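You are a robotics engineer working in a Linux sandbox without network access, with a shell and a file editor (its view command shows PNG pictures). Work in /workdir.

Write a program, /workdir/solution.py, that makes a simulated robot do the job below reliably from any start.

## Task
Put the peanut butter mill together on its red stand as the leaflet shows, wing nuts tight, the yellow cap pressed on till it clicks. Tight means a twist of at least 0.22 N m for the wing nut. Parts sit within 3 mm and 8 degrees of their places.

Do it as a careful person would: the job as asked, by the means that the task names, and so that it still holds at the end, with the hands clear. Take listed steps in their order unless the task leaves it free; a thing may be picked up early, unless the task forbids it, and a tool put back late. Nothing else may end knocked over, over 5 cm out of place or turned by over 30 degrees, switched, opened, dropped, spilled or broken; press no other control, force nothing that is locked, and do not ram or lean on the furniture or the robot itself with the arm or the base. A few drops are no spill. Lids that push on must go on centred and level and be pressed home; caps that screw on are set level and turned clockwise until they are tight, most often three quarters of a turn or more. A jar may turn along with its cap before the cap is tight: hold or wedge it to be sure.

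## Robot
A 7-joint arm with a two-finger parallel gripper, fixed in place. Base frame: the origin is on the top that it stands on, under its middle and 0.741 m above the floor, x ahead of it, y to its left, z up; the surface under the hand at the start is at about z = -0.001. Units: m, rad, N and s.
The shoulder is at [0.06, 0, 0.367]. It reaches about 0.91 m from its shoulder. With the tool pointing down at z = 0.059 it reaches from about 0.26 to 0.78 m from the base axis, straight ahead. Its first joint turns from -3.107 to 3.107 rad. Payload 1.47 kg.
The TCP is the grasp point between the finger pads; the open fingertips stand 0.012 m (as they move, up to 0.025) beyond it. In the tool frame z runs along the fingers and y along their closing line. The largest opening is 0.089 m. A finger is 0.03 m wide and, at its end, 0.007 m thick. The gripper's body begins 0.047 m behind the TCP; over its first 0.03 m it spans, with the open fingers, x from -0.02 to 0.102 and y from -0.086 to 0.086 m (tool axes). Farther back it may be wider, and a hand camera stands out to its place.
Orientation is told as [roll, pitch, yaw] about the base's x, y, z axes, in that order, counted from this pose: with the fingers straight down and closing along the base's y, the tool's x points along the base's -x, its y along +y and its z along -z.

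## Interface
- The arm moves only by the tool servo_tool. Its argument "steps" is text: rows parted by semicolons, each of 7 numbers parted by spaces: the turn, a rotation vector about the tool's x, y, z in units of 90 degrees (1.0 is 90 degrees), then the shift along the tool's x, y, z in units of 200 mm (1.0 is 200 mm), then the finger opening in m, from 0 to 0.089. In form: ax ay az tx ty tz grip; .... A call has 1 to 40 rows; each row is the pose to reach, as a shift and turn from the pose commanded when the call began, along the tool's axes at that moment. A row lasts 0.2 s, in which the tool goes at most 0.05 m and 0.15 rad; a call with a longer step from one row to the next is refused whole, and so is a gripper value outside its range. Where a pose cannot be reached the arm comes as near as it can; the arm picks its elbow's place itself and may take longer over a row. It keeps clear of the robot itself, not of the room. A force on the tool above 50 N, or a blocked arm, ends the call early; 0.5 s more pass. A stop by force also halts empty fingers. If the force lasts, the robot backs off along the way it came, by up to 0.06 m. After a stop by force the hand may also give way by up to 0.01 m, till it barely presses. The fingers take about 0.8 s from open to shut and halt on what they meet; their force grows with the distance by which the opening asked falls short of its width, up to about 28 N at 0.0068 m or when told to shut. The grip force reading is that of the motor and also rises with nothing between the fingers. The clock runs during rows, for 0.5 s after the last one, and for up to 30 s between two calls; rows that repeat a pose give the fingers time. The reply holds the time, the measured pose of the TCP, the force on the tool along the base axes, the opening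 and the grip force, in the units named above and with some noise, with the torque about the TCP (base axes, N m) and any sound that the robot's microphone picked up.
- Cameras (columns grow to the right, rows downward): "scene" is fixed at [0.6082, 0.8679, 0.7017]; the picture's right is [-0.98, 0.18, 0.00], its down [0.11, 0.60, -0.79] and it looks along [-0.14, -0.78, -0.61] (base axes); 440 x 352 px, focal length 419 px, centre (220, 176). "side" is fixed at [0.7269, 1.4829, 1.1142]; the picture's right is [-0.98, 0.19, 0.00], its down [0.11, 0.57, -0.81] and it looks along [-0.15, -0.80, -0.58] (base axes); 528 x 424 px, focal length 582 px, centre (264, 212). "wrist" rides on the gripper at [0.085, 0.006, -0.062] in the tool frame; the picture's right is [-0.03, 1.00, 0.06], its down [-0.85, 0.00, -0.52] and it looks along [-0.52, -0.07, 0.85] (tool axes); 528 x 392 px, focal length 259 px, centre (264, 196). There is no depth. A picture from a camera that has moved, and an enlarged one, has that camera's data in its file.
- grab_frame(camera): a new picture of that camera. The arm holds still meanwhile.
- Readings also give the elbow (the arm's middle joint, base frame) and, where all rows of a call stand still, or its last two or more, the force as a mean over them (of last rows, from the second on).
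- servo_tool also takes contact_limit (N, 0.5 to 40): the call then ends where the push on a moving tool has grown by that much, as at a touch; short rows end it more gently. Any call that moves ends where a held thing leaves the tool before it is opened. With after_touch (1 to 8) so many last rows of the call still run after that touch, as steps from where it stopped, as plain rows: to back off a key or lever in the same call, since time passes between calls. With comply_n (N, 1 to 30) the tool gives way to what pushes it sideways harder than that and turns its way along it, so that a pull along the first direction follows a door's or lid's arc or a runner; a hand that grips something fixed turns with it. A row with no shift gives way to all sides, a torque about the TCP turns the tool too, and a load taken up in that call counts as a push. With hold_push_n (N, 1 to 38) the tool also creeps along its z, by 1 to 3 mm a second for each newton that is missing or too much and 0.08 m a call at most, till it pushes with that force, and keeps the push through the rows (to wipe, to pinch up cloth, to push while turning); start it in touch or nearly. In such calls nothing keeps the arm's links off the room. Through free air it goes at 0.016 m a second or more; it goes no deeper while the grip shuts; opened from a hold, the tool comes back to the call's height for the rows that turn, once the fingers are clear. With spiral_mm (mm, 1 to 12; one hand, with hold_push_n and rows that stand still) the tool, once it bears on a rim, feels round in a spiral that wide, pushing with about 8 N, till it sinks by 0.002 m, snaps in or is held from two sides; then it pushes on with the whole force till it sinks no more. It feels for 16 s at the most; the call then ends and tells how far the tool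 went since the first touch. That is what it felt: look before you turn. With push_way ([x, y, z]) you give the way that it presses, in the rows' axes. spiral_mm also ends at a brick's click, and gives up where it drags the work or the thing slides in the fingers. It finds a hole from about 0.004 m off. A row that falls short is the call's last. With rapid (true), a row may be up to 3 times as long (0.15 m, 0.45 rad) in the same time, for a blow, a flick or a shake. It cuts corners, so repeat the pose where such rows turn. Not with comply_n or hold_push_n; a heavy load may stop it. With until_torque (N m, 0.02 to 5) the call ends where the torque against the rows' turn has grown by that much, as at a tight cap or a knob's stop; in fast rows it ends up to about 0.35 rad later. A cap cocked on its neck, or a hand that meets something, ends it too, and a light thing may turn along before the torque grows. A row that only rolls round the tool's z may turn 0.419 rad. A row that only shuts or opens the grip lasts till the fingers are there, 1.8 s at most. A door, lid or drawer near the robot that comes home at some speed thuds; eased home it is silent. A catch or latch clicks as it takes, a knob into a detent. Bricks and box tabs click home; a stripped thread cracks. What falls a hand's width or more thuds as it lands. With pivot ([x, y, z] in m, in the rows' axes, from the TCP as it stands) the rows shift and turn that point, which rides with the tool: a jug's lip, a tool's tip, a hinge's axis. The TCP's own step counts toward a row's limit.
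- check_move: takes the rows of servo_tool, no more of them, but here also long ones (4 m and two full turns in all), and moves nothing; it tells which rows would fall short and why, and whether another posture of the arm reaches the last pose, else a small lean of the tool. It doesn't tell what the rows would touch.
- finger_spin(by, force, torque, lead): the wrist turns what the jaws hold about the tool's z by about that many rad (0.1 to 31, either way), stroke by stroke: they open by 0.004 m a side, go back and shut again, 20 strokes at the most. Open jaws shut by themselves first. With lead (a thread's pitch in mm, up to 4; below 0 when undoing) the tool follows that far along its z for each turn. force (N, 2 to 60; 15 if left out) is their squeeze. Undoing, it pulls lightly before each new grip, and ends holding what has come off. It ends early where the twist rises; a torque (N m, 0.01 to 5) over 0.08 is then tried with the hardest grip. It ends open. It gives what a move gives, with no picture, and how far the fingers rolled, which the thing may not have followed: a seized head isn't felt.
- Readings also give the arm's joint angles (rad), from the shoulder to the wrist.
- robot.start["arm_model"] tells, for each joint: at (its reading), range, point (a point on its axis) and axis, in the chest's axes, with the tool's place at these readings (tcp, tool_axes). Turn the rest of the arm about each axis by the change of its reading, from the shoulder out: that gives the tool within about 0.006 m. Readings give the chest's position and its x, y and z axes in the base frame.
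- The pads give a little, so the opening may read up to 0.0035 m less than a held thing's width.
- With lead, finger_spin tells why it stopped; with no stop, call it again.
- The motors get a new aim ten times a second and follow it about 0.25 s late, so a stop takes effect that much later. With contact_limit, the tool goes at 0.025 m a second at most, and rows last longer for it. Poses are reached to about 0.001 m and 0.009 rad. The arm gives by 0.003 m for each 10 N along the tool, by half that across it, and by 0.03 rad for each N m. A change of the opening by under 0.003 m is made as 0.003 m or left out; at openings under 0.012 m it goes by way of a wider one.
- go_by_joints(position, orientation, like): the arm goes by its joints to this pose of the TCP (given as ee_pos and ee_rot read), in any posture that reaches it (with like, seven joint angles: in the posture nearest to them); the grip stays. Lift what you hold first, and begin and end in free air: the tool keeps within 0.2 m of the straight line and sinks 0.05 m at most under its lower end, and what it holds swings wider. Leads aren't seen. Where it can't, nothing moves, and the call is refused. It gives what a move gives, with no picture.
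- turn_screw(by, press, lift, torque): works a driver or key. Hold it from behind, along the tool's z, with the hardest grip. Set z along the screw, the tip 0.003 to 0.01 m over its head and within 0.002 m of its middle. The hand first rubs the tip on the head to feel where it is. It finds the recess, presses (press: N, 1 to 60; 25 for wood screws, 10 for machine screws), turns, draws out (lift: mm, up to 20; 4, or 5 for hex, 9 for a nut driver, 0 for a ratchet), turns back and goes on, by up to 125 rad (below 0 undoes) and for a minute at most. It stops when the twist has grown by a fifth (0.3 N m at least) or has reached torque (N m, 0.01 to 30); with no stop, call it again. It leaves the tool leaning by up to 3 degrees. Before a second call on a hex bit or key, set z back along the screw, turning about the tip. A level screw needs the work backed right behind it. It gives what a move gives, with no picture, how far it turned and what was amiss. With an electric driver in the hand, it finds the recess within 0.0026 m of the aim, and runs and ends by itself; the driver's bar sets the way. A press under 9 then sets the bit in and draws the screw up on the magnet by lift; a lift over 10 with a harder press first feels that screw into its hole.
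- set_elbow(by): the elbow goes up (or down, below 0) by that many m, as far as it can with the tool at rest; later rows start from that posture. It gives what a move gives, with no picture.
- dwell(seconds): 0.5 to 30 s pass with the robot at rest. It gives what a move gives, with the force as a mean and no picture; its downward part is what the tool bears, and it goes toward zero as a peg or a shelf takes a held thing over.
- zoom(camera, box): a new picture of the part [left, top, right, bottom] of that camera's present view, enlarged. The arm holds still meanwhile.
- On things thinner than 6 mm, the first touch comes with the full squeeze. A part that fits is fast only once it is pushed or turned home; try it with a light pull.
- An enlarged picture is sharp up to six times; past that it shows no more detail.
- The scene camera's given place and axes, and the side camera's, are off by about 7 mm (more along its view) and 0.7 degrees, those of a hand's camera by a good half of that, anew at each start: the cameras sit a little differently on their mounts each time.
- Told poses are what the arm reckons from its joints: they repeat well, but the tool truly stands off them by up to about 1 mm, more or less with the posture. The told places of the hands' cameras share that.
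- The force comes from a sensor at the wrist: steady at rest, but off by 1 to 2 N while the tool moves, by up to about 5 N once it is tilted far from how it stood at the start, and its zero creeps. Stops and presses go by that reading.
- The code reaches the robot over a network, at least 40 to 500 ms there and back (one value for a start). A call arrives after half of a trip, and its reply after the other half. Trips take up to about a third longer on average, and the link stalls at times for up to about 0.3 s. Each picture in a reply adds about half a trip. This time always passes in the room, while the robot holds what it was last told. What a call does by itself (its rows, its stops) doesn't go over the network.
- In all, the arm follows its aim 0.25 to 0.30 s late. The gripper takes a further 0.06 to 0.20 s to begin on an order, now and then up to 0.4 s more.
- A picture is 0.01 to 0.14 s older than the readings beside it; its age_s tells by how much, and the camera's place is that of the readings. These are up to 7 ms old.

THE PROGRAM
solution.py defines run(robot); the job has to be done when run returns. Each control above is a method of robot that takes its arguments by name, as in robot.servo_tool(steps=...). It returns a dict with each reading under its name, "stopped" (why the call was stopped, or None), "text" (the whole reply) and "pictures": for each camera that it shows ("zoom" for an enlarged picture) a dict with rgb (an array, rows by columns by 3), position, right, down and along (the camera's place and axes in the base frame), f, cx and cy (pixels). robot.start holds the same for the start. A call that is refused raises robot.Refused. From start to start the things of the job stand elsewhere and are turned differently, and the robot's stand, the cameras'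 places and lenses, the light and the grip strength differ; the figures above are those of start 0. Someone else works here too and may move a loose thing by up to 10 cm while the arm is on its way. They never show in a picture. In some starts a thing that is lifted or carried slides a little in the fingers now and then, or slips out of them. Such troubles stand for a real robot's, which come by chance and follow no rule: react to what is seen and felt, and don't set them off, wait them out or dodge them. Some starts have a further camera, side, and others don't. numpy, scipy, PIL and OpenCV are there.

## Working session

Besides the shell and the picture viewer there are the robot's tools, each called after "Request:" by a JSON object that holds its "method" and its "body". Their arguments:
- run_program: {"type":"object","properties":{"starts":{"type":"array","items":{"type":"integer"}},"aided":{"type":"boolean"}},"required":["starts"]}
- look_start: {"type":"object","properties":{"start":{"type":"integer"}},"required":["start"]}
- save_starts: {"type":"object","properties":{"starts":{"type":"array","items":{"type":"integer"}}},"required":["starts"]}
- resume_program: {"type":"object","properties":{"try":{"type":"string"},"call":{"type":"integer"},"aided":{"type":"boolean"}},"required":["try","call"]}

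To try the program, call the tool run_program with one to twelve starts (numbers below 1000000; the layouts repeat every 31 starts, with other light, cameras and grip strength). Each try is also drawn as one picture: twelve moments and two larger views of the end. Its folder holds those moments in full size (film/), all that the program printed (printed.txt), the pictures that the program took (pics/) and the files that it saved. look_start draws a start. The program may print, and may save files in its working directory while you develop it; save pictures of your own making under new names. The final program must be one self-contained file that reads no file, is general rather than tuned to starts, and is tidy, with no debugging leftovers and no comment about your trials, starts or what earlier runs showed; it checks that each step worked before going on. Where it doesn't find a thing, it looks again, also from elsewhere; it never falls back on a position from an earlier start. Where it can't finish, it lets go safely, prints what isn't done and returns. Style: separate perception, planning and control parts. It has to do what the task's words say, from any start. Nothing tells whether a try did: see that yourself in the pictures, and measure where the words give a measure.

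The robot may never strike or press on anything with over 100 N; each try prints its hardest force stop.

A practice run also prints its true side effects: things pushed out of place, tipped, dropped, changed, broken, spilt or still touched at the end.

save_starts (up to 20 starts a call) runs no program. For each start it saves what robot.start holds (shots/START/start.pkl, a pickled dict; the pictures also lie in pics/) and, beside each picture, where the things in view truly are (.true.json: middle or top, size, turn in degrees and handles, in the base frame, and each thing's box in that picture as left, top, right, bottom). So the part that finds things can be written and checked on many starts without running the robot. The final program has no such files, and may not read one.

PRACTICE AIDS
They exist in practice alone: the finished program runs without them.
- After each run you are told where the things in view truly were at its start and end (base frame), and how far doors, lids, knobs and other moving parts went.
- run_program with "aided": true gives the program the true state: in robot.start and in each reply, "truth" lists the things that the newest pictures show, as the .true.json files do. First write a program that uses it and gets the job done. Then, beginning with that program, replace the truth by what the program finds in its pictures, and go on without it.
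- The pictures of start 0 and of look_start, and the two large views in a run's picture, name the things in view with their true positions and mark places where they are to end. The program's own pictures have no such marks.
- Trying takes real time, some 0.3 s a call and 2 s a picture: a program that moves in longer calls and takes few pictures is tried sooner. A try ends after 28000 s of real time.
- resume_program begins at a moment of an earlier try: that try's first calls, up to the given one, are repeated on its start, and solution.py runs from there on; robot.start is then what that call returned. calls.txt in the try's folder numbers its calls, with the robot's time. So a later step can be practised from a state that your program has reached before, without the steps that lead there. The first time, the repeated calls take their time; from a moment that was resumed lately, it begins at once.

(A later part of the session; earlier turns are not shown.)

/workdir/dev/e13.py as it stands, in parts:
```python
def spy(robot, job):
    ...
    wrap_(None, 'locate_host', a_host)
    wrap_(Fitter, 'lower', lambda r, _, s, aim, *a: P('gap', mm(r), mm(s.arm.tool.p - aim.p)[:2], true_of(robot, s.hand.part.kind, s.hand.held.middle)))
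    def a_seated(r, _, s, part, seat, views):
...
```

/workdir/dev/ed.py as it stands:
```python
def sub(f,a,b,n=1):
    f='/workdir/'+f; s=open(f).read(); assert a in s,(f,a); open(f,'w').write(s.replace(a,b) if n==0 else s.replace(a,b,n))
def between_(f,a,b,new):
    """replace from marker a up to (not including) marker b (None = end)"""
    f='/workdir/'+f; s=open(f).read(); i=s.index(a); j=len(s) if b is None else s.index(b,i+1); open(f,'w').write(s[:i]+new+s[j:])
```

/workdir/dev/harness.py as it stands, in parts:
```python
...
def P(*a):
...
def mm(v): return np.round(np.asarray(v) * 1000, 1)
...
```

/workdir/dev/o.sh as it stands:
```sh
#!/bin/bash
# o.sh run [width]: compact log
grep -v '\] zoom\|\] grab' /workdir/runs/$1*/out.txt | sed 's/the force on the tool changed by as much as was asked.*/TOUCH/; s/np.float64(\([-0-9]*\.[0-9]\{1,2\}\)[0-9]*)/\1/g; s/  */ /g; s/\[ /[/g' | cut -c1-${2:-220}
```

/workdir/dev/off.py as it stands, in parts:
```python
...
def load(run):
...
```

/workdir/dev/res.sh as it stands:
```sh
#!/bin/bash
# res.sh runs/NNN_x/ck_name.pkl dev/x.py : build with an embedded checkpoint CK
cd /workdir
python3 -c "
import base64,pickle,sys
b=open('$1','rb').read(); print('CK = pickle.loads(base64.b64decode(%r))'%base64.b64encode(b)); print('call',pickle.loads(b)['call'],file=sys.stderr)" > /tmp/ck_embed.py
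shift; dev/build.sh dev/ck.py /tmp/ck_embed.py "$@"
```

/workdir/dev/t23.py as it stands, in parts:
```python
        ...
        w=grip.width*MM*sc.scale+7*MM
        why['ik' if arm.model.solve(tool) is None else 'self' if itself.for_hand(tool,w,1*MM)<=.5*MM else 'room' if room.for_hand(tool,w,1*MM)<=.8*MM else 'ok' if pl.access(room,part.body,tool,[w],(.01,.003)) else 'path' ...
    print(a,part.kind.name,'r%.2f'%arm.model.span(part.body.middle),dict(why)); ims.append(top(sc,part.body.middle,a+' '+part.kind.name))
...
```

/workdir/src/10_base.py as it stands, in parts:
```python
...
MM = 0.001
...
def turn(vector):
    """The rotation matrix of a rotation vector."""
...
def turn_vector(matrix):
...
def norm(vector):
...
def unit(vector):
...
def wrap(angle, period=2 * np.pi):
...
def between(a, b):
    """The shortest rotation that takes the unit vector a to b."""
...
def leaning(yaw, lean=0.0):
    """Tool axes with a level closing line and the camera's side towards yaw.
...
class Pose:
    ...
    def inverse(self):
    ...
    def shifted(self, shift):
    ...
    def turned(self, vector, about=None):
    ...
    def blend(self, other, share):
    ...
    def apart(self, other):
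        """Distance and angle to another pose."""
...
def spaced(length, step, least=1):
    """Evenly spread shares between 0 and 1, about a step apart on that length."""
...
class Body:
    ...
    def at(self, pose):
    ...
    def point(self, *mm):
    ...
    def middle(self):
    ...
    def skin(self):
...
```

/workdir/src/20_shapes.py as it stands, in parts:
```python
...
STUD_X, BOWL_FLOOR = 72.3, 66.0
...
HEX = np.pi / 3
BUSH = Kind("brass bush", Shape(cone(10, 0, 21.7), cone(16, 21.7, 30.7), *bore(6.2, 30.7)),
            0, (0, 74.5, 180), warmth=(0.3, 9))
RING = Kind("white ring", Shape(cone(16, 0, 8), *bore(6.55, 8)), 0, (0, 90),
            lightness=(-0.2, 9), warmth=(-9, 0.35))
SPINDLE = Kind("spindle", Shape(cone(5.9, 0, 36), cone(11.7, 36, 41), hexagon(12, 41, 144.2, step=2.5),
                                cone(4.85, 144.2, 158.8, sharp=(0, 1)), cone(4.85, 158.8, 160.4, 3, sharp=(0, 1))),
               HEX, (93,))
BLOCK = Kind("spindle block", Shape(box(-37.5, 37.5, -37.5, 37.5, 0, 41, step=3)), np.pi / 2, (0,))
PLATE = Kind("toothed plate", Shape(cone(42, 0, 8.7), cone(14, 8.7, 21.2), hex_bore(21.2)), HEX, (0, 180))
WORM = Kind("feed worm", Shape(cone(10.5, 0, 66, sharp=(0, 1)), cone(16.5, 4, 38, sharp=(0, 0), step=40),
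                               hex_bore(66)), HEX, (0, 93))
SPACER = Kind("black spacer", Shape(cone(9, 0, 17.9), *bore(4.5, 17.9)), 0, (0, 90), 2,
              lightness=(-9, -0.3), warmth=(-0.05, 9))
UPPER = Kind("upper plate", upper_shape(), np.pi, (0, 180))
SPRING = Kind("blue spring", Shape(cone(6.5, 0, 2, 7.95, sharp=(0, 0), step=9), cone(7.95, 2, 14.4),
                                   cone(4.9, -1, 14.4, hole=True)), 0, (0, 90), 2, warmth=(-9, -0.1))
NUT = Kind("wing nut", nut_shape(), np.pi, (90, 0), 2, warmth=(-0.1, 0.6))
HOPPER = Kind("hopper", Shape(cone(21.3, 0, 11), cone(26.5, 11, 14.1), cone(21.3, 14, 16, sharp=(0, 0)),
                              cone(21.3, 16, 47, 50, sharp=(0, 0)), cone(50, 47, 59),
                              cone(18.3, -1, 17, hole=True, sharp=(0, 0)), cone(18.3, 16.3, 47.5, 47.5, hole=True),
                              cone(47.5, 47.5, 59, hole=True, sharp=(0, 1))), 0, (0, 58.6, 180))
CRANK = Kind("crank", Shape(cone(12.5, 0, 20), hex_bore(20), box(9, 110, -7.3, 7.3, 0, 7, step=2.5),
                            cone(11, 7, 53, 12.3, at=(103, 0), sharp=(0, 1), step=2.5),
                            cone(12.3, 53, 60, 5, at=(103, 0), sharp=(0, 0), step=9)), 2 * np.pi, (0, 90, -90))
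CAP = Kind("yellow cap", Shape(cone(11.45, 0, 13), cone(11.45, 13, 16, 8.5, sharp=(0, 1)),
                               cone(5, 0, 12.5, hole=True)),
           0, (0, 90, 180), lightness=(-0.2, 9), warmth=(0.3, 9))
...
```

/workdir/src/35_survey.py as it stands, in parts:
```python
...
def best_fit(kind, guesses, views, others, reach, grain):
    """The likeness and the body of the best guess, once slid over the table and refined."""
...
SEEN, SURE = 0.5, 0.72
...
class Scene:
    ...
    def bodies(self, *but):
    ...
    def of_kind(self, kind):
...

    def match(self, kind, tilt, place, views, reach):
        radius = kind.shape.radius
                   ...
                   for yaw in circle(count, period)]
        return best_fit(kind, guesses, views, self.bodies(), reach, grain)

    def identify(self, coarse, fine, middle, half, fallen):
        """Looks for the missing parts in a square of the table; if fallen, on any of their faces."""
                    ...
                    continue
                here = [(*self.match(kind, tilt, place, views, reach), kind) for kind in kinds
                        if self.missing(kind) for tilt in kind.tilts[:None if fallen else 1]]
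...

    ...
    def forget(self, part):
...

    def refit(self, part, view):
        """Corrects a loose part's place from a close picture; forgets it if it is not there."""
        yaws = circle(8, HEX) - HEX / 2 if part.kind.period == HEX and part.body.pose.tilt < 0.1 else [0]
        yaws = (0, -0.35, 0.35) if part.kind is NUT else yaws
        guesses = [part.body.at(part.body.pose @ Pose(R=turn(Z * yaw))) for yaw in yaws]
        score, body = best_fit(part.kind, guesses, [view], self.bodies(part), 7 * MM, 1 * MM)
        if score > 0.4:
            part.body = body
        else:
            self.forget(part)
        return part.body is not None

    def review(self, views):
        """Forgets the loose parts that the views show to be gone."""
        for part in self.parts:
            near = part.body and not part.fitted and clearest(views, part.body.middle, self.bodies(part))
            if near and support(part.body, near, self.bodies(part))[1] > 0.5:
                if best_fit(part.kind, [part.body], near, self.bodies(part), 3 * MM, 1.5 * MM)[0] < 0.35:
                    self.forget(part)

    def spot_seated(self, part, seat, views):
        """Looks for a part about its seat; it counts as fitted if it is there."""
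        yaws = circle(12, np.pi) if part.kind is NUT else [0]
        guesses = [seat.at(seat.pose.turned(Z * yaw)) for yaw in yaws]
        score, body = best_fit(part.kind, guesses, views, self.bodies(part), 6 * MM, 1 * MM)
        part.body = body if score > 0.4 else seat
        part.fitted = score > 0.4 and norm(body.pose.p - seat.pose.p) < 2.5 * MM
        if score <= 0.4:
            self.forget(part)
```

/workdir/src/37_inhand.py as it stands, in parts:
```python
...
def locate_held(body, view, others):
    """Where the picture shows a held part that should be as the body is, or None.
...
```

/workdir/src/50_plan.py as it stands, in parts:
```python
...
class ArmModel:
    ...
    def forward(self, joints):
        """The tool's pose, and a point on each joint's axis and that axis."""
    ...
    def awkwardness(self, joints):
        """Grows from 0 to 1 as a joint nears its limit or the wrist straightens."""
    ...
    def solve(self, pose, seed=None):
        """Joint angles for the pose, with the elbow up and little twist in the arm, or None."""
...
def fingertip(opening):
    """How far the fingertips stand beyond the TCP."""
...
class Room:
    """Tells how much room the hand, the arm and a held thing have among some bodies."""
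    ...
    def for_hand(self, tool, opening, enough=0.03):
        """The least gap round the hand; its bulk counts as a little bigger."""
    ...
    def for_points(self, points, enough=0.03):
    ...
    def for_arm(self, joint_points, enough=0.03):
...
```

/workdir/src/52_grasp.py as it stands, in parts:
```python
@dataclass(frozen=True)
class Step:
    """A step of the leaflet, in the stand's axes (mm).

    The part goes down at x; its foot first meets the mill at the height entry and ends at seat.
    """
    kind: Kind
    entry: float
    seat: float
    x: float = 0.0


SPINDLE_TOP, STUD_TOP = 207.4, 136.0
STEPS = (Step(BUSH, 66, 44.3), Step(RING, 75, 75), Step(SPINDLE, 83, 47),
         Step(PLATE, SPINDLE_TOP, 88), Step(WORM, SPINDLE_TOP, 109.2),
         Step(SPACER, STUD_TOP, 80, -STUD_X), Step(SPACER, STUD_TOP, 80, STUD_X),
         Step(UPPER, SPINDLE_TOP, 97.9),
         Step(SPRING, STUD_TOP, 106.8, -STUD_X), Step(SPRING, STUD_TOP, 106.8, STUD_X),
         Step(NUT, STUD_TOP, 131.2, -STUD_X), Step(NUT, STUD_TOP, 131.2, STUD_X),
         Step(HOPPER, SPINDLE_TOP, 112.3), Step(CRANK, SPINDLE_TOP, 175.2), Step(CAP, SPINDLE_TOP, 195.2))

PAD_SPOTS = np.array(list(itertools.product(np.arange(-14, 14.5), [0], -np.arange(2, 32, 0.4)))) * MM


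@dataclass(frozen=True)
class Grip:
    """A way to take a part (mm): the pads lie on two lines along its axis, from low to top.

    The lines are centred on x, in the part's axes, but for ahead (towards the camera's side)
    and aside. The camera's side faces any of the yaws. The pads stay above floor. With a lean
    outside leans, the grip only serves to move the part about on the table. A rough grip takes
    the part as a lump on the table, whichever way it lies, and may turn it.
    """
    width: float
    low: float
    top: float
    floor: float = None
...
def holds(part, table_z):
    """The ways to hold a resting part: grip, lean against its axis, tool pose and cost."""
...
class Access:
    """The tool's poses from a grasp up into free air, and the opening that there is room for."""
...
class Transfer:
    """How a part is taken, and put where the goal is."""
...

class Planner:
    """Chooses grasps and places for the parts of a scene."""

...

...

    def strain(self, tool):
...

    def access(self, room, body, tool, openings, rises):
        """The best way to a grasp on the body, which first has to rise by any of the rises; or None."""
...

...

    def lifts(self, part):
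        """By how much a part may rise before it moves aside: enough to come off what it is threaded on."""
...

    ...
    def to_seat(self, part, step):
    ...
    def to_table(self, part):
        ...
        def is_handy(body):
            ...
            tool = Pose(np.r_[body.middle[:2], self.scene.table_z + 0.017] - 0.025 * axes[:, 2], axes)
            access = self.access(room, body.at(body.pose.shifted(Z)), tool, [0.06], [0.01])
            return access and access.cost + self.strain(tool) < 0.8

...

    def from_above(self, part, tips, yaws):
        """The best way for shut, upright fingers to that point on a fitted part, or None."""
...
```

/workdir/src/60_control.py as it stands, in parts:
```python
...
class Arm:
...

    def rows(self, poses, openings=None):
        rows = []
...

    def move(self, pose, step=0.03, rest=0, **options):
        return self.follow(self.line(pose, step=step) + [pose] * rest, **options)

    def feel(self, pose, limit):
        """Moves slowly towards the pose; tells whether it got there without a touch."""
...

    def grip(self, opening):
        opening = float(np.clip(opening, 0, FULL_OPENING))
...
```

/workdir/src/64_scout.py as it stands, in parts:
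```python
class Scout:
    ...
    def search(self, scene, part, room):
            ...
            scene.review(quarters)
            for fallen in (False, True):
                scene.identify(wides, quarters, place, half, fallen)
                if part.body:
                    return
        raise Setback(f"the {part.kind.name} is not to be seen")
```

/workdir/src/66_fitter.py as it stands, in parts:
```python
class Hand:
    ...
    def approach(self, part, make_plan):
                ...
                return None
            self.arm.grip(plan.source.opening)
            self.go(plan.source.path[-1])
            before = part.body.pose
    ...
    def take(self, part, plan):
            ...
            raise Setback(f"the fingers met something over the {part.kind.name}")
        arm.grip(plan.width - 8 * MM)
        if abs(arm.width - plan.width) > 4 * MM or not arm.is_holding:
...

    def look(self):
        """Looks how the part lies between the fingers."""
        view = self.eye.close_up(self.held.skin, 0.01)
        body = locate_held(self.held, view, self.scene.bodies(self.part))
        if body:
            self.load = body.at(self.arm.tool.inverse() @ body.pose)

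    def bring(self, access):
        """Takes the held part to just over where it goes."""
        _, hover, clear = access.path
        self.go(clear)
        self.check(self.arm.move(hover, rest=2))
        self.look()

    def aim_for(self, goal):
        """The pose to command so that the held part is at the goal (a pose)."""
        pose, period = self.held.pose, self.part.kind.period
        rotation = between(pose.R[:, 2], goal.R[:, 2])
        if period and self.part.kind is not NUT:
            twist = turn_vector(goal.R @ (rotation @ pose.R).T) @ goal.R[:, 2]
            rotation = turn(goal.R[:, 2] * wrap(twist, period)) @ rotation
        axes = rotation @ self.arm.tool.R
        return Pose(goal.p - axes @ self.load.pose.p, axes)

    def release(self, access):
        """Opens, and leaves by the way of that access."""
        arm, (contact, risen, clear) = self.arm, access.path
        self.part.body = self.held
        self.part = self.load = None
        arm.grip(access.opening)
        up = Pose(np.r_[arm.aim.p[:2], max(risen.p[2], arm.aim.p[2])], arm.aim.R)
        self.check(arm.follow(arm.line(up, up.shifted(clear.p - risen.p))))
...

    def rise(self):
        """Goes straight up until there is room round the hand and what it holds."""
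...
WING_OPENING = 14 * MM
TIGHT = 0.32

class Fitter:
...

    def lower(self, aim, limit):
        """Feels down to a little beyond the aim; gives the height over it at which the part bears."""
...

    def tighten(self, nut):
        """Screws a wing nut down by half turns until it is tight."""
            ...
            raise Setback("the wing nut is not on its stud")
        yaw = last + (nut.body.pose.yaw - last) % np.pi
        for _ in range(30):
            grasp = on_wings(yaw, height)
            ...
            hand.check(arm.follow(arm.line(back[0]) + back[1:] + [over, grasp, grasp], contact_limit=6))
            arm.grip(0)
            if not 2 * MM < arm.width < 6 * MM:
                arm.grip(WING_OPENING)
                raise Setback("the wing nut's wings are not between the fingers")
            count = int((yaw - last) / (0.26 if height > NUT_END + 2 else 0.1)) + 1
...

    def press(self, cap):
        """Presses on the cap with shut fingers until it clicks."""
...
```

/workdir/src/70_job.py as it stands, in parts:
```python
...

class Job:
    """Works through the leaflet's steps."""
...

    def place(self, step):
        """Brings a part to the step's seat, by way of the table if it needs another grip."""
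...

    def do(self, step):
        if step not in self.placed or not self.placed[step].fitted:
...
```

```bash
cd /workdir && cat > /tmp/e.py <<'E'
exec(open('/workdir/dev/ed.py').read())
# ---------------- planner
f='src/52_grasp.py'
between_(f,'@dataclass(frozen=True)\nclass Step:','@dataclass(frozen=True)\nclass Grip:','''@dataclass(frozen=True)
class Step:
    """A step of the leaflet, in the stand's axes (mm).

    The part goes down at x. Its foot passes the ledges, heights at which it may catch
    on the mill, and ends at the height seat.
    """
    kind: Kind
    ledges: tuple
    seat: float
    x: float = 0.0

    @property
    def entry(self):
        return self.ledges[0]


SPINDLE_TOP, HEX_TOP, STUD_TOP = 207.4, 191.2, 136.0
STUDS = (-STUD_X, STUD_X)
STEPS = (Step(BUSH, (BOWL_FLOOR,), 44.3),
         Step(RING, (75,), 75),
         Step(SPINDLE, (83, 75), 47),
         Step(PLATE, (SPINDLE_TOP, HEX_TOP), 88),
         Step(WORM, (SPINDLE_TOP, HEX_TOP), 109.2),
         *(Step(SPACER, (STUD_TOP,), 80, x) for x in STUDS),
         Step(UPPER, (SPINDLE_TOP, STUD_TOP), 97.9),
         *(Step(SPRING, (STUD_TOP,), 106.8, x) for x in STUDS),
         *(Step(NUT, (STUD_TOP,), 131.2, x) for x in STUDS),
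         Step(HOPPER, (SPINDLE_TOP, 123.3), 112.3),
         Step(CRANK, (SPINDLE_TOP, HEX_TOP), 175.2),
         Step(CAP, (SPINDLE_TOP,), 195.2))

PAD_SPOTS = np.array(list(itertools.product(np.arange(-14, 14.5, 2), [0], -np.arange(2, 32, 0.4)))) * MM


''')
between_(f,'    def access(self, room, body, tool','    def lifts(self','''    def access(self, room, tool, openings, rises, body=None):
        """The best way to the tool's pose, or None; on its way back it first goes up by any of the rises.

        The body is what it is to grasp there.
        """
        joints = self.model.solve(tool) if room.for_hand(tool, openings[-1], 1 * MM) > 0.8 * MM else None
        if joints is None or room.for_arm(self.model.forward(joints)[1]) < 0.01:
            return None
        back, itself, found = -tool.R[:, 2], body and Room([body], -np.inf, self.camera), []
        ways = (0.06 * Z, 0.02 * Z + 0.08 * back, 0.09 * unit(back * [1, 1, 0.15]))
        for rank, (rise, way) in enumerate(itertools.product(rises, ways)):
            if body and any(room.for_points(body.skin[::3] + rise * Z + share * way, 4 * MM) < 3 * MM
                            for share in spaced(8, 1)):
                continue
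            path = [tool, tool.shifted(rise * Z), tool.shifted(rise * Z + way)]
            postures = [self.model.solve(pose) for pose in path[1:]]
            if any(q is None or np.abs(q - joints).max() > 1.0 for q in postures):
                continue
            cost = 0.1 * rank + 0.5 * max(self.model.awkwardness(q) for q in (joints, *postures))
            poses = [tool] + [a.blend(b, share) for a, b in zip(path, path[1:])
                              for share in spaced(norm(b.p - a.p), 0.014)]
            for narrower, opening in enumerate(openings):
                gap = min(room.for_hand(pose, opening, 6 * MM) for pose in poses)
                if gap > 1.2 * MM and not (body and any(itself.for_hand(pose, opening, 1 * MM) < 0.5 * MM
                                                        for pose in poses)):
                    found.append(Access(path, opening, cost + 0.4 * narrower + 1.5 * (1 - gap / (6 * MM)) ** 2))
                    if gap > 5 * MM:
                        return cheapest(found)
        return cheapest(found)

    def transfer(self, part, goals, rise=0.016, fitting=False):
        """A good transfer of a part to any of the goals (bodies), or None."""
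        room, lifts = self.room(part), self.lifts(part)
        known, options, best = {}, [], None

        def access(body, tool, grip, spares, rises):
            key = (np.round(np.r_[tool.p, tool.R.ravel()] * 1e4).astype(int).tobytes(), grip.width, spares)
            if key not in known:
                openings = (grip.width * body.scale + np.array(spares)) * MM
                known[key] = self.access(room, tool, openings, rises, body)
            return known[key]

        def is_better(cost):
            return not best or cost < best.cost - 0.1 - 0.004 * len(known)

        for grip, lean, tool, cost in holds(part, self.scene.table_z):
            if not fitting or grip.leans[0] <= lean <= grip.leans[1]:
                hold, cost = part.body.pose.inverse() @ tool, cost + self.strain(tool)
                options += [(cost + self.strain(end), grip, tool, end, goal)
                            for goal in goals for end in [goal.pose @ hold] if end.R[2, 2] < 0.05]
        for cost, grip, tool, end, goal in sorted(options, key=lambda option: option[0]):
            source = is_better(cost) and access(part.body, tool, grip, (16, 7), lifts)
            target = source and is_better(cost + source.cost) and access(goal, end, grip, (7,), (rise,))
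            if target:
                best = cheapest([best, Transfer(grip, source, target, goal, cost + source.cost + target.cost)])
        return best

''')
sub(f,'''class Planner:''','''def cheapest(options):
    return min(filter(None, options), key=lambda option: option.cost, default=None)


class Planner:''')
sub(f,'self.access(room, body.at(body.pose.shifted(Z)), tool, [0.06], [0.01])','self.access(room, tool, [0.06], [0.01])')
between_(f,'    def from_above',None,'''    def aside(self, part, plan):
        """The transfer of a held part, changed to end on a free spot or else where it began."""
        room, hold = self.room(part), plan.goal.pose.inverse() @ plan.target.path[0]
        for spot, rotation in itertools.product(self.free_spots(part), (plan.goal.pose.R, part.body.pose.R)):
            goals = [part.kind.resting(spot, turn(Z * yaw) @ rotation, part.body.scale) for yaw in circle(12)]
            if np.abs(np.abs(part.kind.tilts) - np.degrees(goals[0].pose.tilt)).min() < 5:
                for goal in sorted(goals, key=lambda goal: self.strain(goal.pose @ hold)):
                    if access := self.access(room, goal.pose @ hold, [plan.target.opening], [0.016], goal):
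                        return replace(plan, target=access, goal=goal)
        return replace(plan, target=plan.source, goal=part.body)

    def neighbours(self, part):
        """The loose parts that may be in the hand's way to this one, the nearest first."""
        gaps = {other: norm(other.body.skin - part.body.middle).min() for other in self.scene.parts
                if other.body and not other.fitted and other is not part and other.kind not in (BLOCK, SPINDLE)}
        return sorted((other for other in gaps if gaps[other] < 0.1), key=gaps.get)

    def from_above(self, part, tips, yaws):
        """The best way for shut, upright fingers to that point on a fitted part, or None."""
        room = self.room(part)
        ways = [self.access(room, Pose(tips + fingertip(0) * Z, leaning(yaw)), [0.0], [0.008]) for yaw in yaws]
        return cheapest(way and replace(way, cost=way.cost + self.strain(way.path[0])) for way in ways)


''')
# ---------------- arm
f='src/60_control.py'
between_(f,'    def rows(self','    def move(self','''    def servo(self, poses, **options):
        """One servo call through these poses; tells whether it ran to its end."""
        begin, end, rows = self.aim, poses[-1], []
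        for pose in poses:
            step = begin.inverse() @ pose
            numbers = (*turn_vector(step.R) / (np.pi / 2), *step.p / 0.2, min(self.opening, 0.0888))
            rows.append(" ".join(f"{n:.6f}" for n in numbers))
        try:
            self.read(self.robot.servo_tool(steps="; ".join(rows), **options))
        except self.robot.Refused as refusal:
            raise Setback(f"a move was refused ({refusal})")
        way = end.p - begin.p
        if "hold_push_n" in options:
            self.aim = self.tool
        elif not self.stopped:
            self.aim = end
        elif "on the row's line" in self.stopped and begin.apart(end)[1] < 0.02:
            self.aim = begin.blend(end, (self.tool.p - begin.p) @ way / max(way @ way, 1e-12))
        else:
            self.aim = self.tool
        return not self.stopped

    def follow(self, poses, **options):
        return all(self.servo(poses[k:k + 40], **options) for k in range(0, len(poses), 40))

    def line(self, *corners, step=0.03):
        """Poses in short steps from the present aim through the corners."""
        poses = []
        for a, b in zip((self.aim, *corners), corners):
            count = int(max(np.divide(a.apart(b), (step, 0.12)))) + 1
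            poses += [a.blend(b, (k + 1) / count) for k in range(count)]
        return poses

''')
between_(f,'    def feel(self','    def grip(self','''    def feel(self, pose, limit, step=4 * MM):
        """Moves slowly towards the pose; tells whether it got there without a touch."""
        return self.move(pose, step, contact_limit=limit)

''')
# ---------------- scene
f='src/35_survey.py'
between_(f,'    def refit(self','    def review(self','''    def refit(self, part, view):
        """Corrects a loose part's pose from a close picture; forgets the part if it is not there."""
        kind, body, others = part.kind, part.body, self.bodies(part)
        yaws = circle(8, HEX) - HEX / 2 if kind.period == HEX and body.pose.tilt < 0.1 else [0]
        yaws = (0, -0.35, 0.35) if kind is NUT else yaws
        guesses = [body.at(body.pose @ Pose(R=turn(Z * yaw))) for yaw in yaws]
        score, fit = best_fit(kind, guesses, [view], others, 7 * MM, 1 * MM)
        for tilt in kind.tilts if score < SURE else ():
            rival = self.match(kind, tilt, np.r_[body.middle[:2], self.table_z], [view], others, 0.015)
            if rival[0] > max(SEEN, score + 0.05):
                score, fit = rival
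        if score > 0.4:
            part.body = fit
        else:
            self.forget(part)
        return part.body is not None

''')
sub(f,'def match(self, kind, tilt, place, views, reach):','def match(self, kind, tilt, place, views, others, reach):')
sub(f,'return best_fit(kind, guesses, views, self.bodies(), reach, grain)','return best_fit(kind, guesses, views, others, reach, grain)')
sub(f,'self.match(kind, tilt, place, views, reach), kind)','self.match(kind, tilt, place, views, self.bodies(), reach), kind)')
between_(f,'    def spot_seated',None,'''    def spot_seated(self, part, seat, views):
        """Looks for a part about its seat; it counts as fitted if it is there."""
        yaws = circle(12, np.pi) if part.kind is NUT else (0, 0.2, -0.2) if part.kind is UPPER else (0,)
        sags = (0, 0.035, 0.07, 0.1) if part.kind is CRANK else (0,)
        guesses = [seat.at(seat.pose @ Pose(R=turn(Z * yaw + Y * sag))) for yaw in yaws for sag in sags]
        score, body = best_fit(part.kind, guesses, views, self.bodies(part), 6 * MM, 1 * MM)
        shift, angle = seat.pose.apart(body.pose)
        part.body = body if score > 0.4 else seat
        part.fitted = score > 0.4 and shift < 2.5 * MM and (part.kind is not UPPER or angle < 0.05)
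        if score <= 0.4:
            self.forget(part)


''')
sub('src/64_scout.py','''            for fallen in (False, True):
                scene.identify(wides, quarters, place, half, fallen)
                if part.body:
                    return
''','''            scene.identify(wides, quarters, place, half, fallen=True)
            if part.body:
                return
''')
# ---------------- hand
f='src/66_fitter.py'
between_(f,'        arm.grip(plan.width - 8 * MM)','            arm.grip(plan.source.opening)\n            arm.follow(arm.line(risen','''        arm.grip(0)
        misfit = abs(arm.width - plan.grip.width * part.body.scale * MM)
        if not arm.is_holding or misfit > 4 * MM and not plan.grip.rough:
''')
between_(f,'    def look(self):','    def release(self','''    def look(self):
        """Looks how the part lies between the fingers."""
        view = self.eye.close_up(self.held.skin, 0.01)
        body = locate_held(self.held, view, self.scene.bodies(self.part))
        if body:
            self.load = body.at(self.arm.tool.inverse() @ body.pose)

    def bring(self):
        """Takes the held part to just over where it goes."""
        _, hover, clear = self.plan.target.path
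        self.go(clear)
        self.check(self.arm.move(hover, rest=2))
        if not self.plan.grip.rough:
            self.look()

    def aim_for(self, goal):
        """The pose to command so that the held part is at the goal (a pose), with a small lean at most."""
        pose, period = self.held.pose, self.part.kind.period
        rotation = between(pose.R[:, 2], goal.R[:, 2])
        if period and self.part.kind is not NUT and goal.tilt < 0.1:
            rotation = turn(Z * wrap(turn_vector(goal.R @ (rotation @ pose.R).T)[2], period)) @ rotation
        axes = rotation @ self.arm.tool.R
        return Pose(goal.p - axes @ self.load.pose.p, axes)

    @property
    def swing(self):
        """By how much the held part has tipped between the fingers."""
        planned = self.plan.target.path[0].R.T @ self.plan.goal.pose.R[:, 2]
        return norm(planned - self.load.pose.R[:, 2])

''')
sub(f,', with a small lean at most."""','."""')
between_(f,'    def release(self','    def rise(self','''    def release(self):
        """Opens, and leaves as planned."""
        arm, (_, risen, clear) = self.arm, self.plan.target.path
        self.part.body = self.held
        self.part = self.load = None
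        arm.grip(self.plan.target.opening)
        up = Pose(np.r_[arm.aim.p[:2], max(risen.p[2], arm.aim.p[2])], arm.aim.R)
        self.check(arm.follow(arm.line(up, up.shifted(clear.p - risen.p))))

    def set_down(self):
        """Puts the held part on the table, which rights it if it has tipped between the fingers."""
        arm, part, plan = self.arm, self.part, self.plan
        self.bring()
        aim = self.aim_for(plan.goal.pose) if self.swing < 0.15 else plan.target.path[0]
        self.check(arm.move(Pose(np.r_[aim.p[:2], arm.aim.p[2]], aim.R), rest=1))
        for limit in (2.5, 6, 6):
            if arm.tool.p[2] > aim.p[2] + 2 * MM:
                arm.feel(aim.shifted(-5 * MM * Z), limit, 2 * MM)
                self.check(True)
        self.release()
        part.body = plan.goal

    def recover(self):
        """Gets the hand free after a setback; a part that it still holds is set aside."""
        if self.load and self.arm.is_holding:
            self.rise()
            self.check(True)
            self.plan = self.planner.aside(self.part, self.plan)
            self.set_down()
        elif self.load:
            self.part.body = self.held
            self.scene.forget(self.part)
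            self.part = self.load = None
        self.rise()

''')
between_(f,'    def lower(self','    def tighten(self','''    def lower(self, step, seat):
        """Feels down, slowly past the ledges; gives the height over the seat at which the part bears."""
        aim = self.hand.aim_for(seat)
        ledges = (np.array([*step.ledges, step.seat]) - step.seat) * self.scene.scale * MM
        heights = [self.arm.aim.p[2] - aim.p[2]]
        while heights[-1] > -6 * MM:
            heights.append(heights[-1] - np.clip(np.abs(heights[-1] - ledges).min() / 3, 1 * MM, 5 * MM))
        self.arm.follow([aim.shifted(height * Z) for height in heights[1:]],
                        contact_limit=2.5 if step.kind is NUT else 5)
        self.hand.check(True)
        return self.hand.held.pose.p[2] - seat.p[2]

    def work_in(self, step, seat):
        """Lowers the held part; where it bears too early it looks again and tries a little to the side."""
        arm, hand = self.arm, self.hand
        twist = 0.07 if step.kind.period == HEX or step.kind is CRANK else 0.015 if step.kind is UPPER else 0
        gap = self.lower(step, seat)
        while gap > SLACK:
            push = unit(arm.force[:2]) * (norm(arm.force[:2]) > 1.5)
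            tries = [seat.shifted(np.r_[probe, 0] * MM) for probe in sorted(PROBES, key=lambda p: norm(p - push))]
            tries[1:1] = [seat.turned(Z * side * twist) for side in (1, -1) if twist]
            for count, other in enumerate(tries):
                hand.check(arm.move(Pose(np.r_[arm.aim.p[:2], arm.tool.p[2] + 2.5 * MM], arm.aim.R), rest=1))
                if count % 5 == 0:
                    hand.look()
                if hand.swing > MOST_SWING:
                    return False
                hand.check(arm.move(hand.aim_for(other).shifted((gap + 2.5 * MM) * Z), rest=1))
                before, gap = gap, self.lower(step, other)
                if gap < max(SLACK, before - 2 * MM):
                    seat = other
                    break
            else:
                return False
        return True

    def insert(self, step):
        """Puts the held part in its place, lets go, and looks whether it sits."""
        hand, part, goal = self.hand, self.hand.part, self.hand.plan.goal
        hand.bring()
        if hand.swing > MOST_SWING:
            raise Setback(f"the {part.kind.name} has tipped between the fingers")
        seat = self.find_mouth(step, goal)
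        over = ((step.entry - step.seat) * goal.scale + 5) * MM * Z
        hand.check(self.arm.move(hand.aim_for(seat).shifted(over), rest=2))
        if not self.work_in(step, seat):
            raise Setback(f"the {part.kind.name} does not go down to its seat")
        hand.release()
        self.scene.spot_seated(part, goal, [self.eye.close_up(goal.skin, 0.01)])
        if not part.fitted:
            raise Setback(f"the {part.kind.name} is not seen in its seat")

    def wind(self, place, first, last, step, zero):
        """Turns the gripped nut from one yaw to another, or till it is tight; tells whether it is."""
        arm, yaws = self.arm, np.linspace(first, last, int((first - last) / step) + 2)[1:]
        arm.follow([Pose(place, leaning(yaw)) for yaw in yaws], until_torque=0.1)
        twists = [0.1 if arm.stopped else arm.torque[2] - zero]
        while twists[-1] > 0.07 and min(twists[-2:]) < TIGHT and len(twists) < 12:
            arm.follow([arm.aim.turned(-Z * np.clip(1.4 * (TIGHT + 0.02 - twists[-1]), 0, 0.1))] * 3)
            twists.append(arm.torque[2] - zero)
        return len(twists) > 1 and min(twists[-2:]) >= TIGHT

''')
sub(f,'TIGHT = 0.32','TIGHT = 0.29\nSLACK = 2.5 * MM\nMOST_SWING = 0.25')
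between_(f,'        yaw = last + (nut.body.pose.yaw - last) % np.pi\n','    def press(self','''        yaw, zeros = last + (nut.body.pose.yaw - last) % np.pi, []
        for _ in range(24):
            grasp = on_wings(yaw, height)
            back = [Pose(grasp.p + 0.013 * Z, leaning(a)) for a in np.linspace(now, yaw, int(abs(yaw - now) / 0.38) + 2)]
            hand.check(arm.follow(arm.line(back[0]) + back[1:] + [back[-1], grasp, grasp], contact_limit=6))
            zeros.append(arm.torque[2])
            arm.grip(0)
            if not 2 * MM < arm.width < 6 * MM:
                arm.grip(WING_OPENING)
                raise Setback("the wing nut's wings are not between the fingers")
            tight = self.wind(grasp.p, yaw, last, 0.26 if height > NUT_END + 2 else 0.1, np.mean(zeros[-6:]))
            height = max(NUT_END, height - NUT_PITCH * (yaw - last) / (2 * np.pi))
            nut.body = nut.body.at(Pose(np.r_[nut.body.pose.p[:2], stand.point(0, 0, height)[2]], turn(Z * arm.tool.yaw)))
            arm.grip(WING_OPENING)
            if tight:
                hand.check(arm.move(arm.aim.shifted(0.09 * Z)))
                return
            now, yaw = last + 1 + wrap(arm.aim.yaw - last - 1), last + np.pi
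        raise Setback("the wing nut does not get tight")

''')
# ---------------- job
f='src/70_job.py'
between_(f,'    def place(self','    def do(self','''    def shift(self, part):
        """Moves a part to a better place or posture on the table; tells whether there was one."""
        plan = self.hand.approach(part, lambda: self.planner.to_table(part))
        if plan:
            self.hand.take(part, plan)
            self.hand.set_down()
        return plan is not None

    def place(self, step):
        """Brings a part to the step's seat, by way of the table if it needs another grip."""
        hand, planner = self.hand, self.planner
        part = min((p for p in self.scene.of_kind(step.kind) if not p.fitted), key=lambda p: not p.body)
        self.placed[step] = part
        if not part.body:
            self.scout.search(self.scene, part, planner.room())
        for _ in range(6):
            if plan := hand.approach(part, lambda: planner.to_seat(part, step)):
                hand.take(part, plan)
                return self.fitter.insert(step)
            if not any(self.shift(other) for other in (part, *planner.neighbours(part))):
                break
        self.scene.forget(part)
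        raise Setback(f"there is no way to take the {part.kind.name}")

''')
sub('dev/t23.py','pl.access(room,part.body,tool,[w],(.01,.003))','pl.access(room,tool,[w],(.01,.003),part.body)')
sub('dev/e13.py',"lambda r, _, s, aim, *a: P('gap', mm(r), mm(s.arm.tool.p - aim.p)[:2],","lambda r, _, s, step, seat: P('gap', mm(r), mm(s.hand.held.pose.p - seat.p)[:2],")
E
python3 /tmp/e.py && grep -n "can_move\|openings=" src/*.py; timeout 300 python3 dev/t22.py 9 44 2>&1 | tail; dev/res.sh runs/019_start44/ck_13.pkl dev/e13.py
```

```text
9 35 s legs 63 stagings 3 
Traceback (most recent call last):
  File "/workdir/dev/t22.py", line 48, in <module>
    for k in sys.argv[1:]: simulate(*scene_of(int(k)),k)
                                     ~~~~~~~~^^^^^^^^
  File "/workdir/dev/t22.py", line 5, in scene_of
    st=pickle.load(open(f'shots/{k}/start.pkl','rb')); rb=Replay([(0,0,st)]); arm=Arm(rb); eye=Eye(rb,arm); tt=list(T[k])
                   ~~~~^^^^^^^^^^^^^^^^^^^^^^^^^^^^^
FileNotFoundError: [Errno 2] No such file or directory: 'shots/44/start.pkl'
2252 solution.pycall 488
```

Request:
{"method": "resume_program", "body": {"try": "019_start44", "call": 488, "aided": true}}

```text
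start 44: the program ran to its end; ended at 1347 s after 384 calls; force stops 0; side effects: none; picture: runs/020_start44/film.png
truly, at the start (base frame, m): brass bush middle [0.44, 0.456, 0.014], turned 126.0 degrees; white thrust ring middle [0.504, 0.39, 0.003], turned -4.0 degrees; mill spindle middle [0.313, 0.255, 0.08], turned 118.0 degrees; toothed grinding plate middle [0.429, 0.146, 0.009], turned -142.0 degrees; feed worm middle [0.412, 0.253, 0.03], turned 18.0 degrees; red upper plate middle [0.74, 0.311, 0.011], turned 2.0 degrees; black spacer middle [0.679, 0.051, 0.008], turned 90.0 degrees; blue spring middle [0.699, 0.168, 0.007], turned -81.0 degrees; black spacer middle [0.569, 0.19, 0.008], turned 59.0 degrees; blue spring middle [0.495, 0.14, 0.007], turned 149.0 degrees; steel hopper middle [0.295, 0.384, 0.027], turned -172.0 degrees; mill crank middle [0.615, 0.382, 0.028], turned -70.0 degrees; wing nut middle [0.413, 0.024, 0.007], turned -157.0 degrees; wing nut middle [0.494, 0.451, 0.007], turned 178.0 degrees; yellow end cap middle [0.185, 0.196, 0.007], turned -134.0 degrees
truly, at the end (base frame, m): brass bush middle [0.532, 0.273, 0.056], turned 123.0 degrees; white thrust ring middle [0.531, 0.273, 0.075], turned -21.0 degrees; mill spindle middle [0.532, 0.273, 0.12], turned 121.0 degrees; toothed grinding plate middle [0.532, 0.273, 0.093], turned -178.0 degrees; feed worm middle [0.532, 0.273, 0.135], turned 1.0 degrees; red upper plate middle [0.532, 0.273, 0.105], turned 2.0 degrees; black spacer middle [0.6, 0.275, 0.085], turned 92.0 degrees; blue spring middle [0.601, 0.275, 0.109], turned -65.0 degrees; black spacer middle [0.463, 0.27, 0.085], turned -68.0 degrees; blue spring middle [0.463, 0.27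, 0.109], turned 165.0 degrees; steel hopper middle [0.532, 0.272, 0.135], turned 161.0 degrees; mill crank middle [0.583, 0.274, 0.192], turned 1.0 degrees; wing nut middle [0.463, 0.27, 0.128], turned 10.0 degrees; wing nut middle [0.601, 0.275, 0.128], turned -150.0 degrees; yellow end cap middle [0.232, 0.437, 0.007], turned -88.0 degrees; spindle block middle [0.313, 0.255, 0.019], turned -22.0 degrees
[558] Setback: the yellow cap does not go down to its seat.
[619] Setback: the yellow cap does not go down to its seat.
[680] Setback: the yellow cap does not go down to its seat.
[741] Setback: the yellow cap does not go down to its seat.
[802] Setback: the yellow cap does not go down to its seat.
[863] Setback: the yellow cap does not go down to its seat.
[872] Not done: yellow cap
[872] calls 872 real 1249 cpu 27 sim 1347.1
```

```bash
cd /workdir; dev/o.sh 020 170 | sed -n '16,62p'; dev/o.sh 020 | grep '^gap' | awk '{printf "%s ",$2}'; ls runs/020_start44/o_05* | head -8
```

```text
 [501] servo t845 [569. 274.6 229.8] F [-0.1 0.1 -0.9] M [-0.01 0. 0.02] w 13.3 27.7 
 [502] servo t852 {'contact_limit': 5} [569.2 274.8 193.5] F [-0.8 -0.4 0.3] M [0. 0.02 0.02] w 13.3 27.9 stopped in row 33: TOUCH
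gap -0.1 [0.2 0.4] d[-0.4 1.6 0.1] yaw 3.0 tilt 0
 [503] servo t854 [569.2 274.8 193.4] F [-0.1 0. 0. ] M [0.02 -0.02 0.01] w 20.9 0.1 
 [504] servo t855 [568.2 274.7 299.7] F [-0.3 0.2 -0.4] M [-0.02 -0.05 0.01] w 20.9 0.2 
seated True [2.2 0.1 0. ] [-0.1 2. -0.5] [0.81 0.91] d[2.6 0.9 -3.1] yaw 3.0 tilt 4
===== 14 yellow cap call 505
 [506] dwell t856 {'seconds': 0.5} [569.2 274.4 300.7] F [-0.3 0.1 0. ] M [0.01 -0.05 0.01] w 20.9 0.1 
 [507] servo t859 [569.2 274.4 300.7] F [-0.1 0. -0.1] M [0.02 -0.02 0.02] w 37.6 0.2 
 [508] go_by t863 [185.3 196.6 98.3] F [0.1 0.1 -0.1] M [0. 0.02 0.01] w 37.6 0.0 
refit True [0.1 0.4 0. ] [0. 0. -0.] [0.94 1. ] d[-0.1 -0.8 0.2] yaw -134.0 tilt 0
take [l0.00 y-42 c0.5 > l0.00 y-27 c0.1 =1.0] w22.9
 [510] servo t865 [185.1 197.1 52.8] F [-0.2 0. 0. ] M [0.02 -0.05 0.02] w 37.6 0.1 
 [511] servo t866 {'contact_limit': 5} [185.1 196.9 27.6] F [-0.3 -0.1 0. ] M [0.03 -0.05 0.02] w 37.6 0.0 
 [512] servo t868 [185.1 196.9 27.6] F [-0.1 0. 0. ] M [0.01 -0.02 0.02] w 21.7 27.5 
 [513] servo t870 [185.1 196.8 97.5] F [-0.3 0.2 -0.1] M [-0.01 -0.05 0.01] w 21.7 28.0 
 [514] go_by t872 [532.7 272.1 301.8] F [-0.2 0.1 -0.4] M [0. -0.03 0.02] w 21.7 27.1 
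 [515] servo t874 [532.6 272.5 241.5] F [-0.3 -0.1 0. ] M [0.02 -0.04 0.03] w 21.7 28.2 
inhand True [0.2 -0.3 0. ] [-0. 0. -0.] [0.79 1. ] d[-0.3 0.3 0.3] yaw -146.0 tilt 0
host [0. 0. 0.] [0.21 0.26]
 [518] servo t876 [532. 272.1 231.1] F [-0.2 0.1 0.1] M [0.01 -0.04 0.03] w 21.7 27.9 
 [519] servo t879 {'contact_limit': 5} [533.5 272.7 217.4] F [0. -0.1 1.1] M [0.03 -0.02 0.02] w 21.7 28.0 stopped in row 15: TOUCH
gap 3.3 [1. 0.5] d[-0.2 0.1 0.4] yaw -146.0 tilt 0
 [520] servo t880 [533. 272.5 220.6] F [0.2 0. 0. ] M [0.02 -0.02 0.01] w 21.7 28.3 
inhand True [0. 0.1 0. ] [0. 0. 0.1] [0.79 0.97] d[-0.8 0.4 -0.8] yaw -146.0 tilt 0
 [522] servo t882 [533.9 272.2 220.1] F [0. 0. -0.1] M [0.01 -0.02 0.02] w 21.7 28.2 
 [523] servo t884 {'contact_limit': 5} [534.3 272.6 217.4] F [-0.4 -0.2 0.6] M [0.04 -0.06 0.01] w 21.7 28.7 stopped in row 6: TOUCH
gap 3.3 [0.8 0.3] d[-0. 0.3 0.4] yaw -146.0 tilt 0
 [524] servo t885 [533.9 272.4 219.7] F [-0.3 0.1 -0.1] M [-0.01 -0.06 0.01] w 21.7 27.5 
 [525] servo t886 [532. 272.2 220. ] F [0.5 0.2 0.1] M [0.01 -0.06 0.01] w 21.7 27.9 
 [526] servo t888 {'contact_limit': 5} [532.4 272.7 217.6] F [-0.1 0. 0.8] M [0. -0.09 0.01] w 21.7 28.5 stopped in row 6: TOUCH
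gap 3.5 [0.9 0.4] d[-0.1 0.2 0.2] yaw -146.0 tilt 0
 [527] servo t888 [532. 272.5 219.9] F [0.4 -0.1 0.3] M [0.03 -0.05 0.02] w 21.7 27.7 
 [528] servo t890 [532.3 273.4 219.6] F [0. -0.3 -0.2] M [0.01 -0.08 0.02] w 21.7 28.0 
 [529] servo t891 {'contact_limit': 5} [533.1 273.7 217.7] F [0.3 -0.3 0.6] M [0. 0. 0.02] w 21.7 28.3 stopped in row 6: TOUCH
gap 3.6 [0.6 0.3] d[-0.8 1.3 0.1] yaw -146.0 tilt 0
 [530] servo t892 [533.3 273.6 219.7] F [-0.2 0. -0.3] M [0. -0.06 0.01] w 21.7 28.2 
 [531] servo t893 [533. 271.7 219.8] F [-0.1 0.2 0. ] M [0.04 -0.06 0.01] w 21.7 28.1 
 [532] servo t895 {'contact_limit': 5} [533.3 272.1 217.5] F [-0.1 0. 1. ] M [0.03 -0.03 0.02] w 21.7 28.2 stopped in row 7: TOUCH
gap 3.4 [0.8 0.9] d[-0.1 0.8 0.3] yaw -146.0 tilt 0
 [533] servo t896 [532.3 271.4 219.7] F [0. 0.1 -0.2] M [0.05 -0.07 0.02] w 21.7 28.0 
 [534] servo t897 [533.7 273.2 219.3] F [-0.4 -0.1 -0.3] M [0.02 -0.06 0.01] w 21.7 27.7 
 [535] servo t899 {'contact_limit': 5} [534.1 273.9 217.6] F [-0.2 0. 0.7] M [-0.02 -0.04 0.01] w 21.7 28.1 stopped in row 6: TOUCH
gap 3.5 [0.6 0.7] d[0.1 1. 0.2] yaw -146.0 tilt 0
 [536] servo t900 [533.9 273.3 219.7] F [-0.2 0. -0.1] M [-0.01 -0.03 0.01] w 21.7 28.6 
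inhand True [-0.2 -0.3 0. ] [-0. 0. 0.] [0.76 0.97] d[-0.8 0.3 0.1] yaw -146.0 tilt 0
 [538] servo t902 [531.4 271.1 220. ] F [0.5 0.4 0.1] M [0.04 -0.06 0.01] w 21.7 28.3 
-0.1 3.3 3.3 3.5 3.6 3.4 3.5 3.4 3.6 3.3 3.8 3.5 3.5 3.5 3.3 3.4 3.6 3.5 3.3 3.5 3.5 3.3 3.3 3.6 3.6 3.6 3.5 3.5 3.4 3.4 3.3 3.4 3.5 3.5 3.4 3.3 3.4 3.6 3.6 3.4 3.4 3.4 3.5 3.4 3.5 3.5 3.6 3.4 3.4 3.5 3.5 3.5 3.2 3.6 3.7 3.5 3.9 3.6 4.0 3.7 3.5 3.8 3.8 3.5 3.7 3.8 3.6 3.4 3.7 3.5 3.4 3.5 3.5 3.5 3.6 3.6 3.7 3.6 3.5 runs/020_start44/o_0500_host.jpg
runs/020_start44/o_0505_after.jpg
runs/020_start44/o_0516_held.jpg
runs/020_start44/o_0517_host.jpg
runs/020_start44/o_0521_held.jpg
runs/020_start44/o_0537_held.jpg
runs/020_start44/o_0553_held.jpg
runs/020_start44/o_0563_held.jpg
```

```bash
cd /workdir && python3 - <<'E'
exec(open('/workdir/dev/ed.py').read())
sub('src/52_grasp.py','Step(CAP, (SPINDLE_TOP,), 195.2)','Step(CAP, (SPINDLE_TOP,), 198.8)')
sub('src/70_job.py','range(6):\n            try:','range(ATTEMPTS):\n            try:')
sub('src/70_job.py','class Job:','ATTEMPTS = 6\n\n\nclass Job:')
open('/tmp/one.py','w').write('ATTEMPTS = 1\n')
E
dev/res.sh runs/019_start44/ck_13.pkl dev/e13.py /tmp/one.py; python3 dev/mont.py v/a.png 3 520 runs/020_start44/o_0505_after.jpg runs/020_start44/o_0516_held.jpg runs/020_start44/o_0517_host.jpg
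```

```text
2256 solution.pycall 488
```

Request:
{"method": "resume_program", "body": {"try": "019_start44", "call": 488, "aided": true}}

```text
start 44: the program ran to its end; ended at 857 s after 17 calls; force stops 0; side effects: none; picture: runs/021_start44/film.png
truly, at the start (base frame, m): brass bush middle [0.44, 0.456, 0.014], turned 126.0 degrees; white thrust ring middle [0.504, 0.39, 0.003], turned -4.0 degrees; mill spindle middle [0.313, 0.255, 0.08], turned 118.0 degrees; toothed grinding plate middle [0.429, 0.146, 0.009], turned -142.0 degrees; feed worm middle [0.412, 0.253, 0.03], turned 18.0 degrees; red upper plate middle [0.74, 0.311, 0.011], turned 2.0 degrees; black spacer middle [0.679, 0.051, 0.008], turned 90.0 degrees; blue spring middle [0.699, 0.168, 0.007], turned -81.0 degrees; black spacer middle [0.569, 0.19, 0.008], turned 59.0 degrees; blue spring middle [0.495, 0.14, 0.007], turned 149.0 degrees; steel hopper middle [0.295, 0.384, 0.027], turned -172.0 degrees; mill crank middle [0.615, 0.382, 0.028], turned -70.0 degrees; wing nut middle [0.413, 0.024, 0.007], turned -157.0 degrees; wing nut middle [0.494, 0.451, 0.007], turned 178.0 degrees; yellow end cap middle [0.185, 0.196, 0.007], turned -134.0 degrees
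truly, at the end (base frame, m): mill spindle middle [0.533, 0.273, 0.121], turned 123.0 degrees; toothed grinding plate middle [0.533, 0.273, 0.093], turned -176.0 degrees; feed worm middle [0.533, 0.274, 0.135], turned 3.0 degrees; red upper plate middle [0.532, 0.273, 0.105], turned 2.0 degrees; black spacer middle [0.6, 0.275, 0.085], turned 92.0 degrees; blue spring middle [0.601, 0.275, 0.109], turned -65.0 degrees; steel hopper middle [0.532, 0.272, 0.135], turned 161.0 degrees; mill crank middle [0.585, 0.277, 0.192], turned 3.0 degrees; wing nut middle [0.463, 0.27, 0.128], turned 10.0 degrees; wing nut middle [0.601, 0.275, 0.128], turned -151.0 degrees; yellow end cap middle [0.185, 0.196, 0.007], turned -134.0 degrees; spindle block middle [0.313, 0.255, 0.019], turned -22.0 degrees; leaflet middle [0.587, 0.639, 0.123], turned 3.0 degrees
[505] Setback: the crank is not seen in its seat.
[505] Not done: crank, yellow cap
[505] calls 505 real 31 cpu 3 sim 856.7
```

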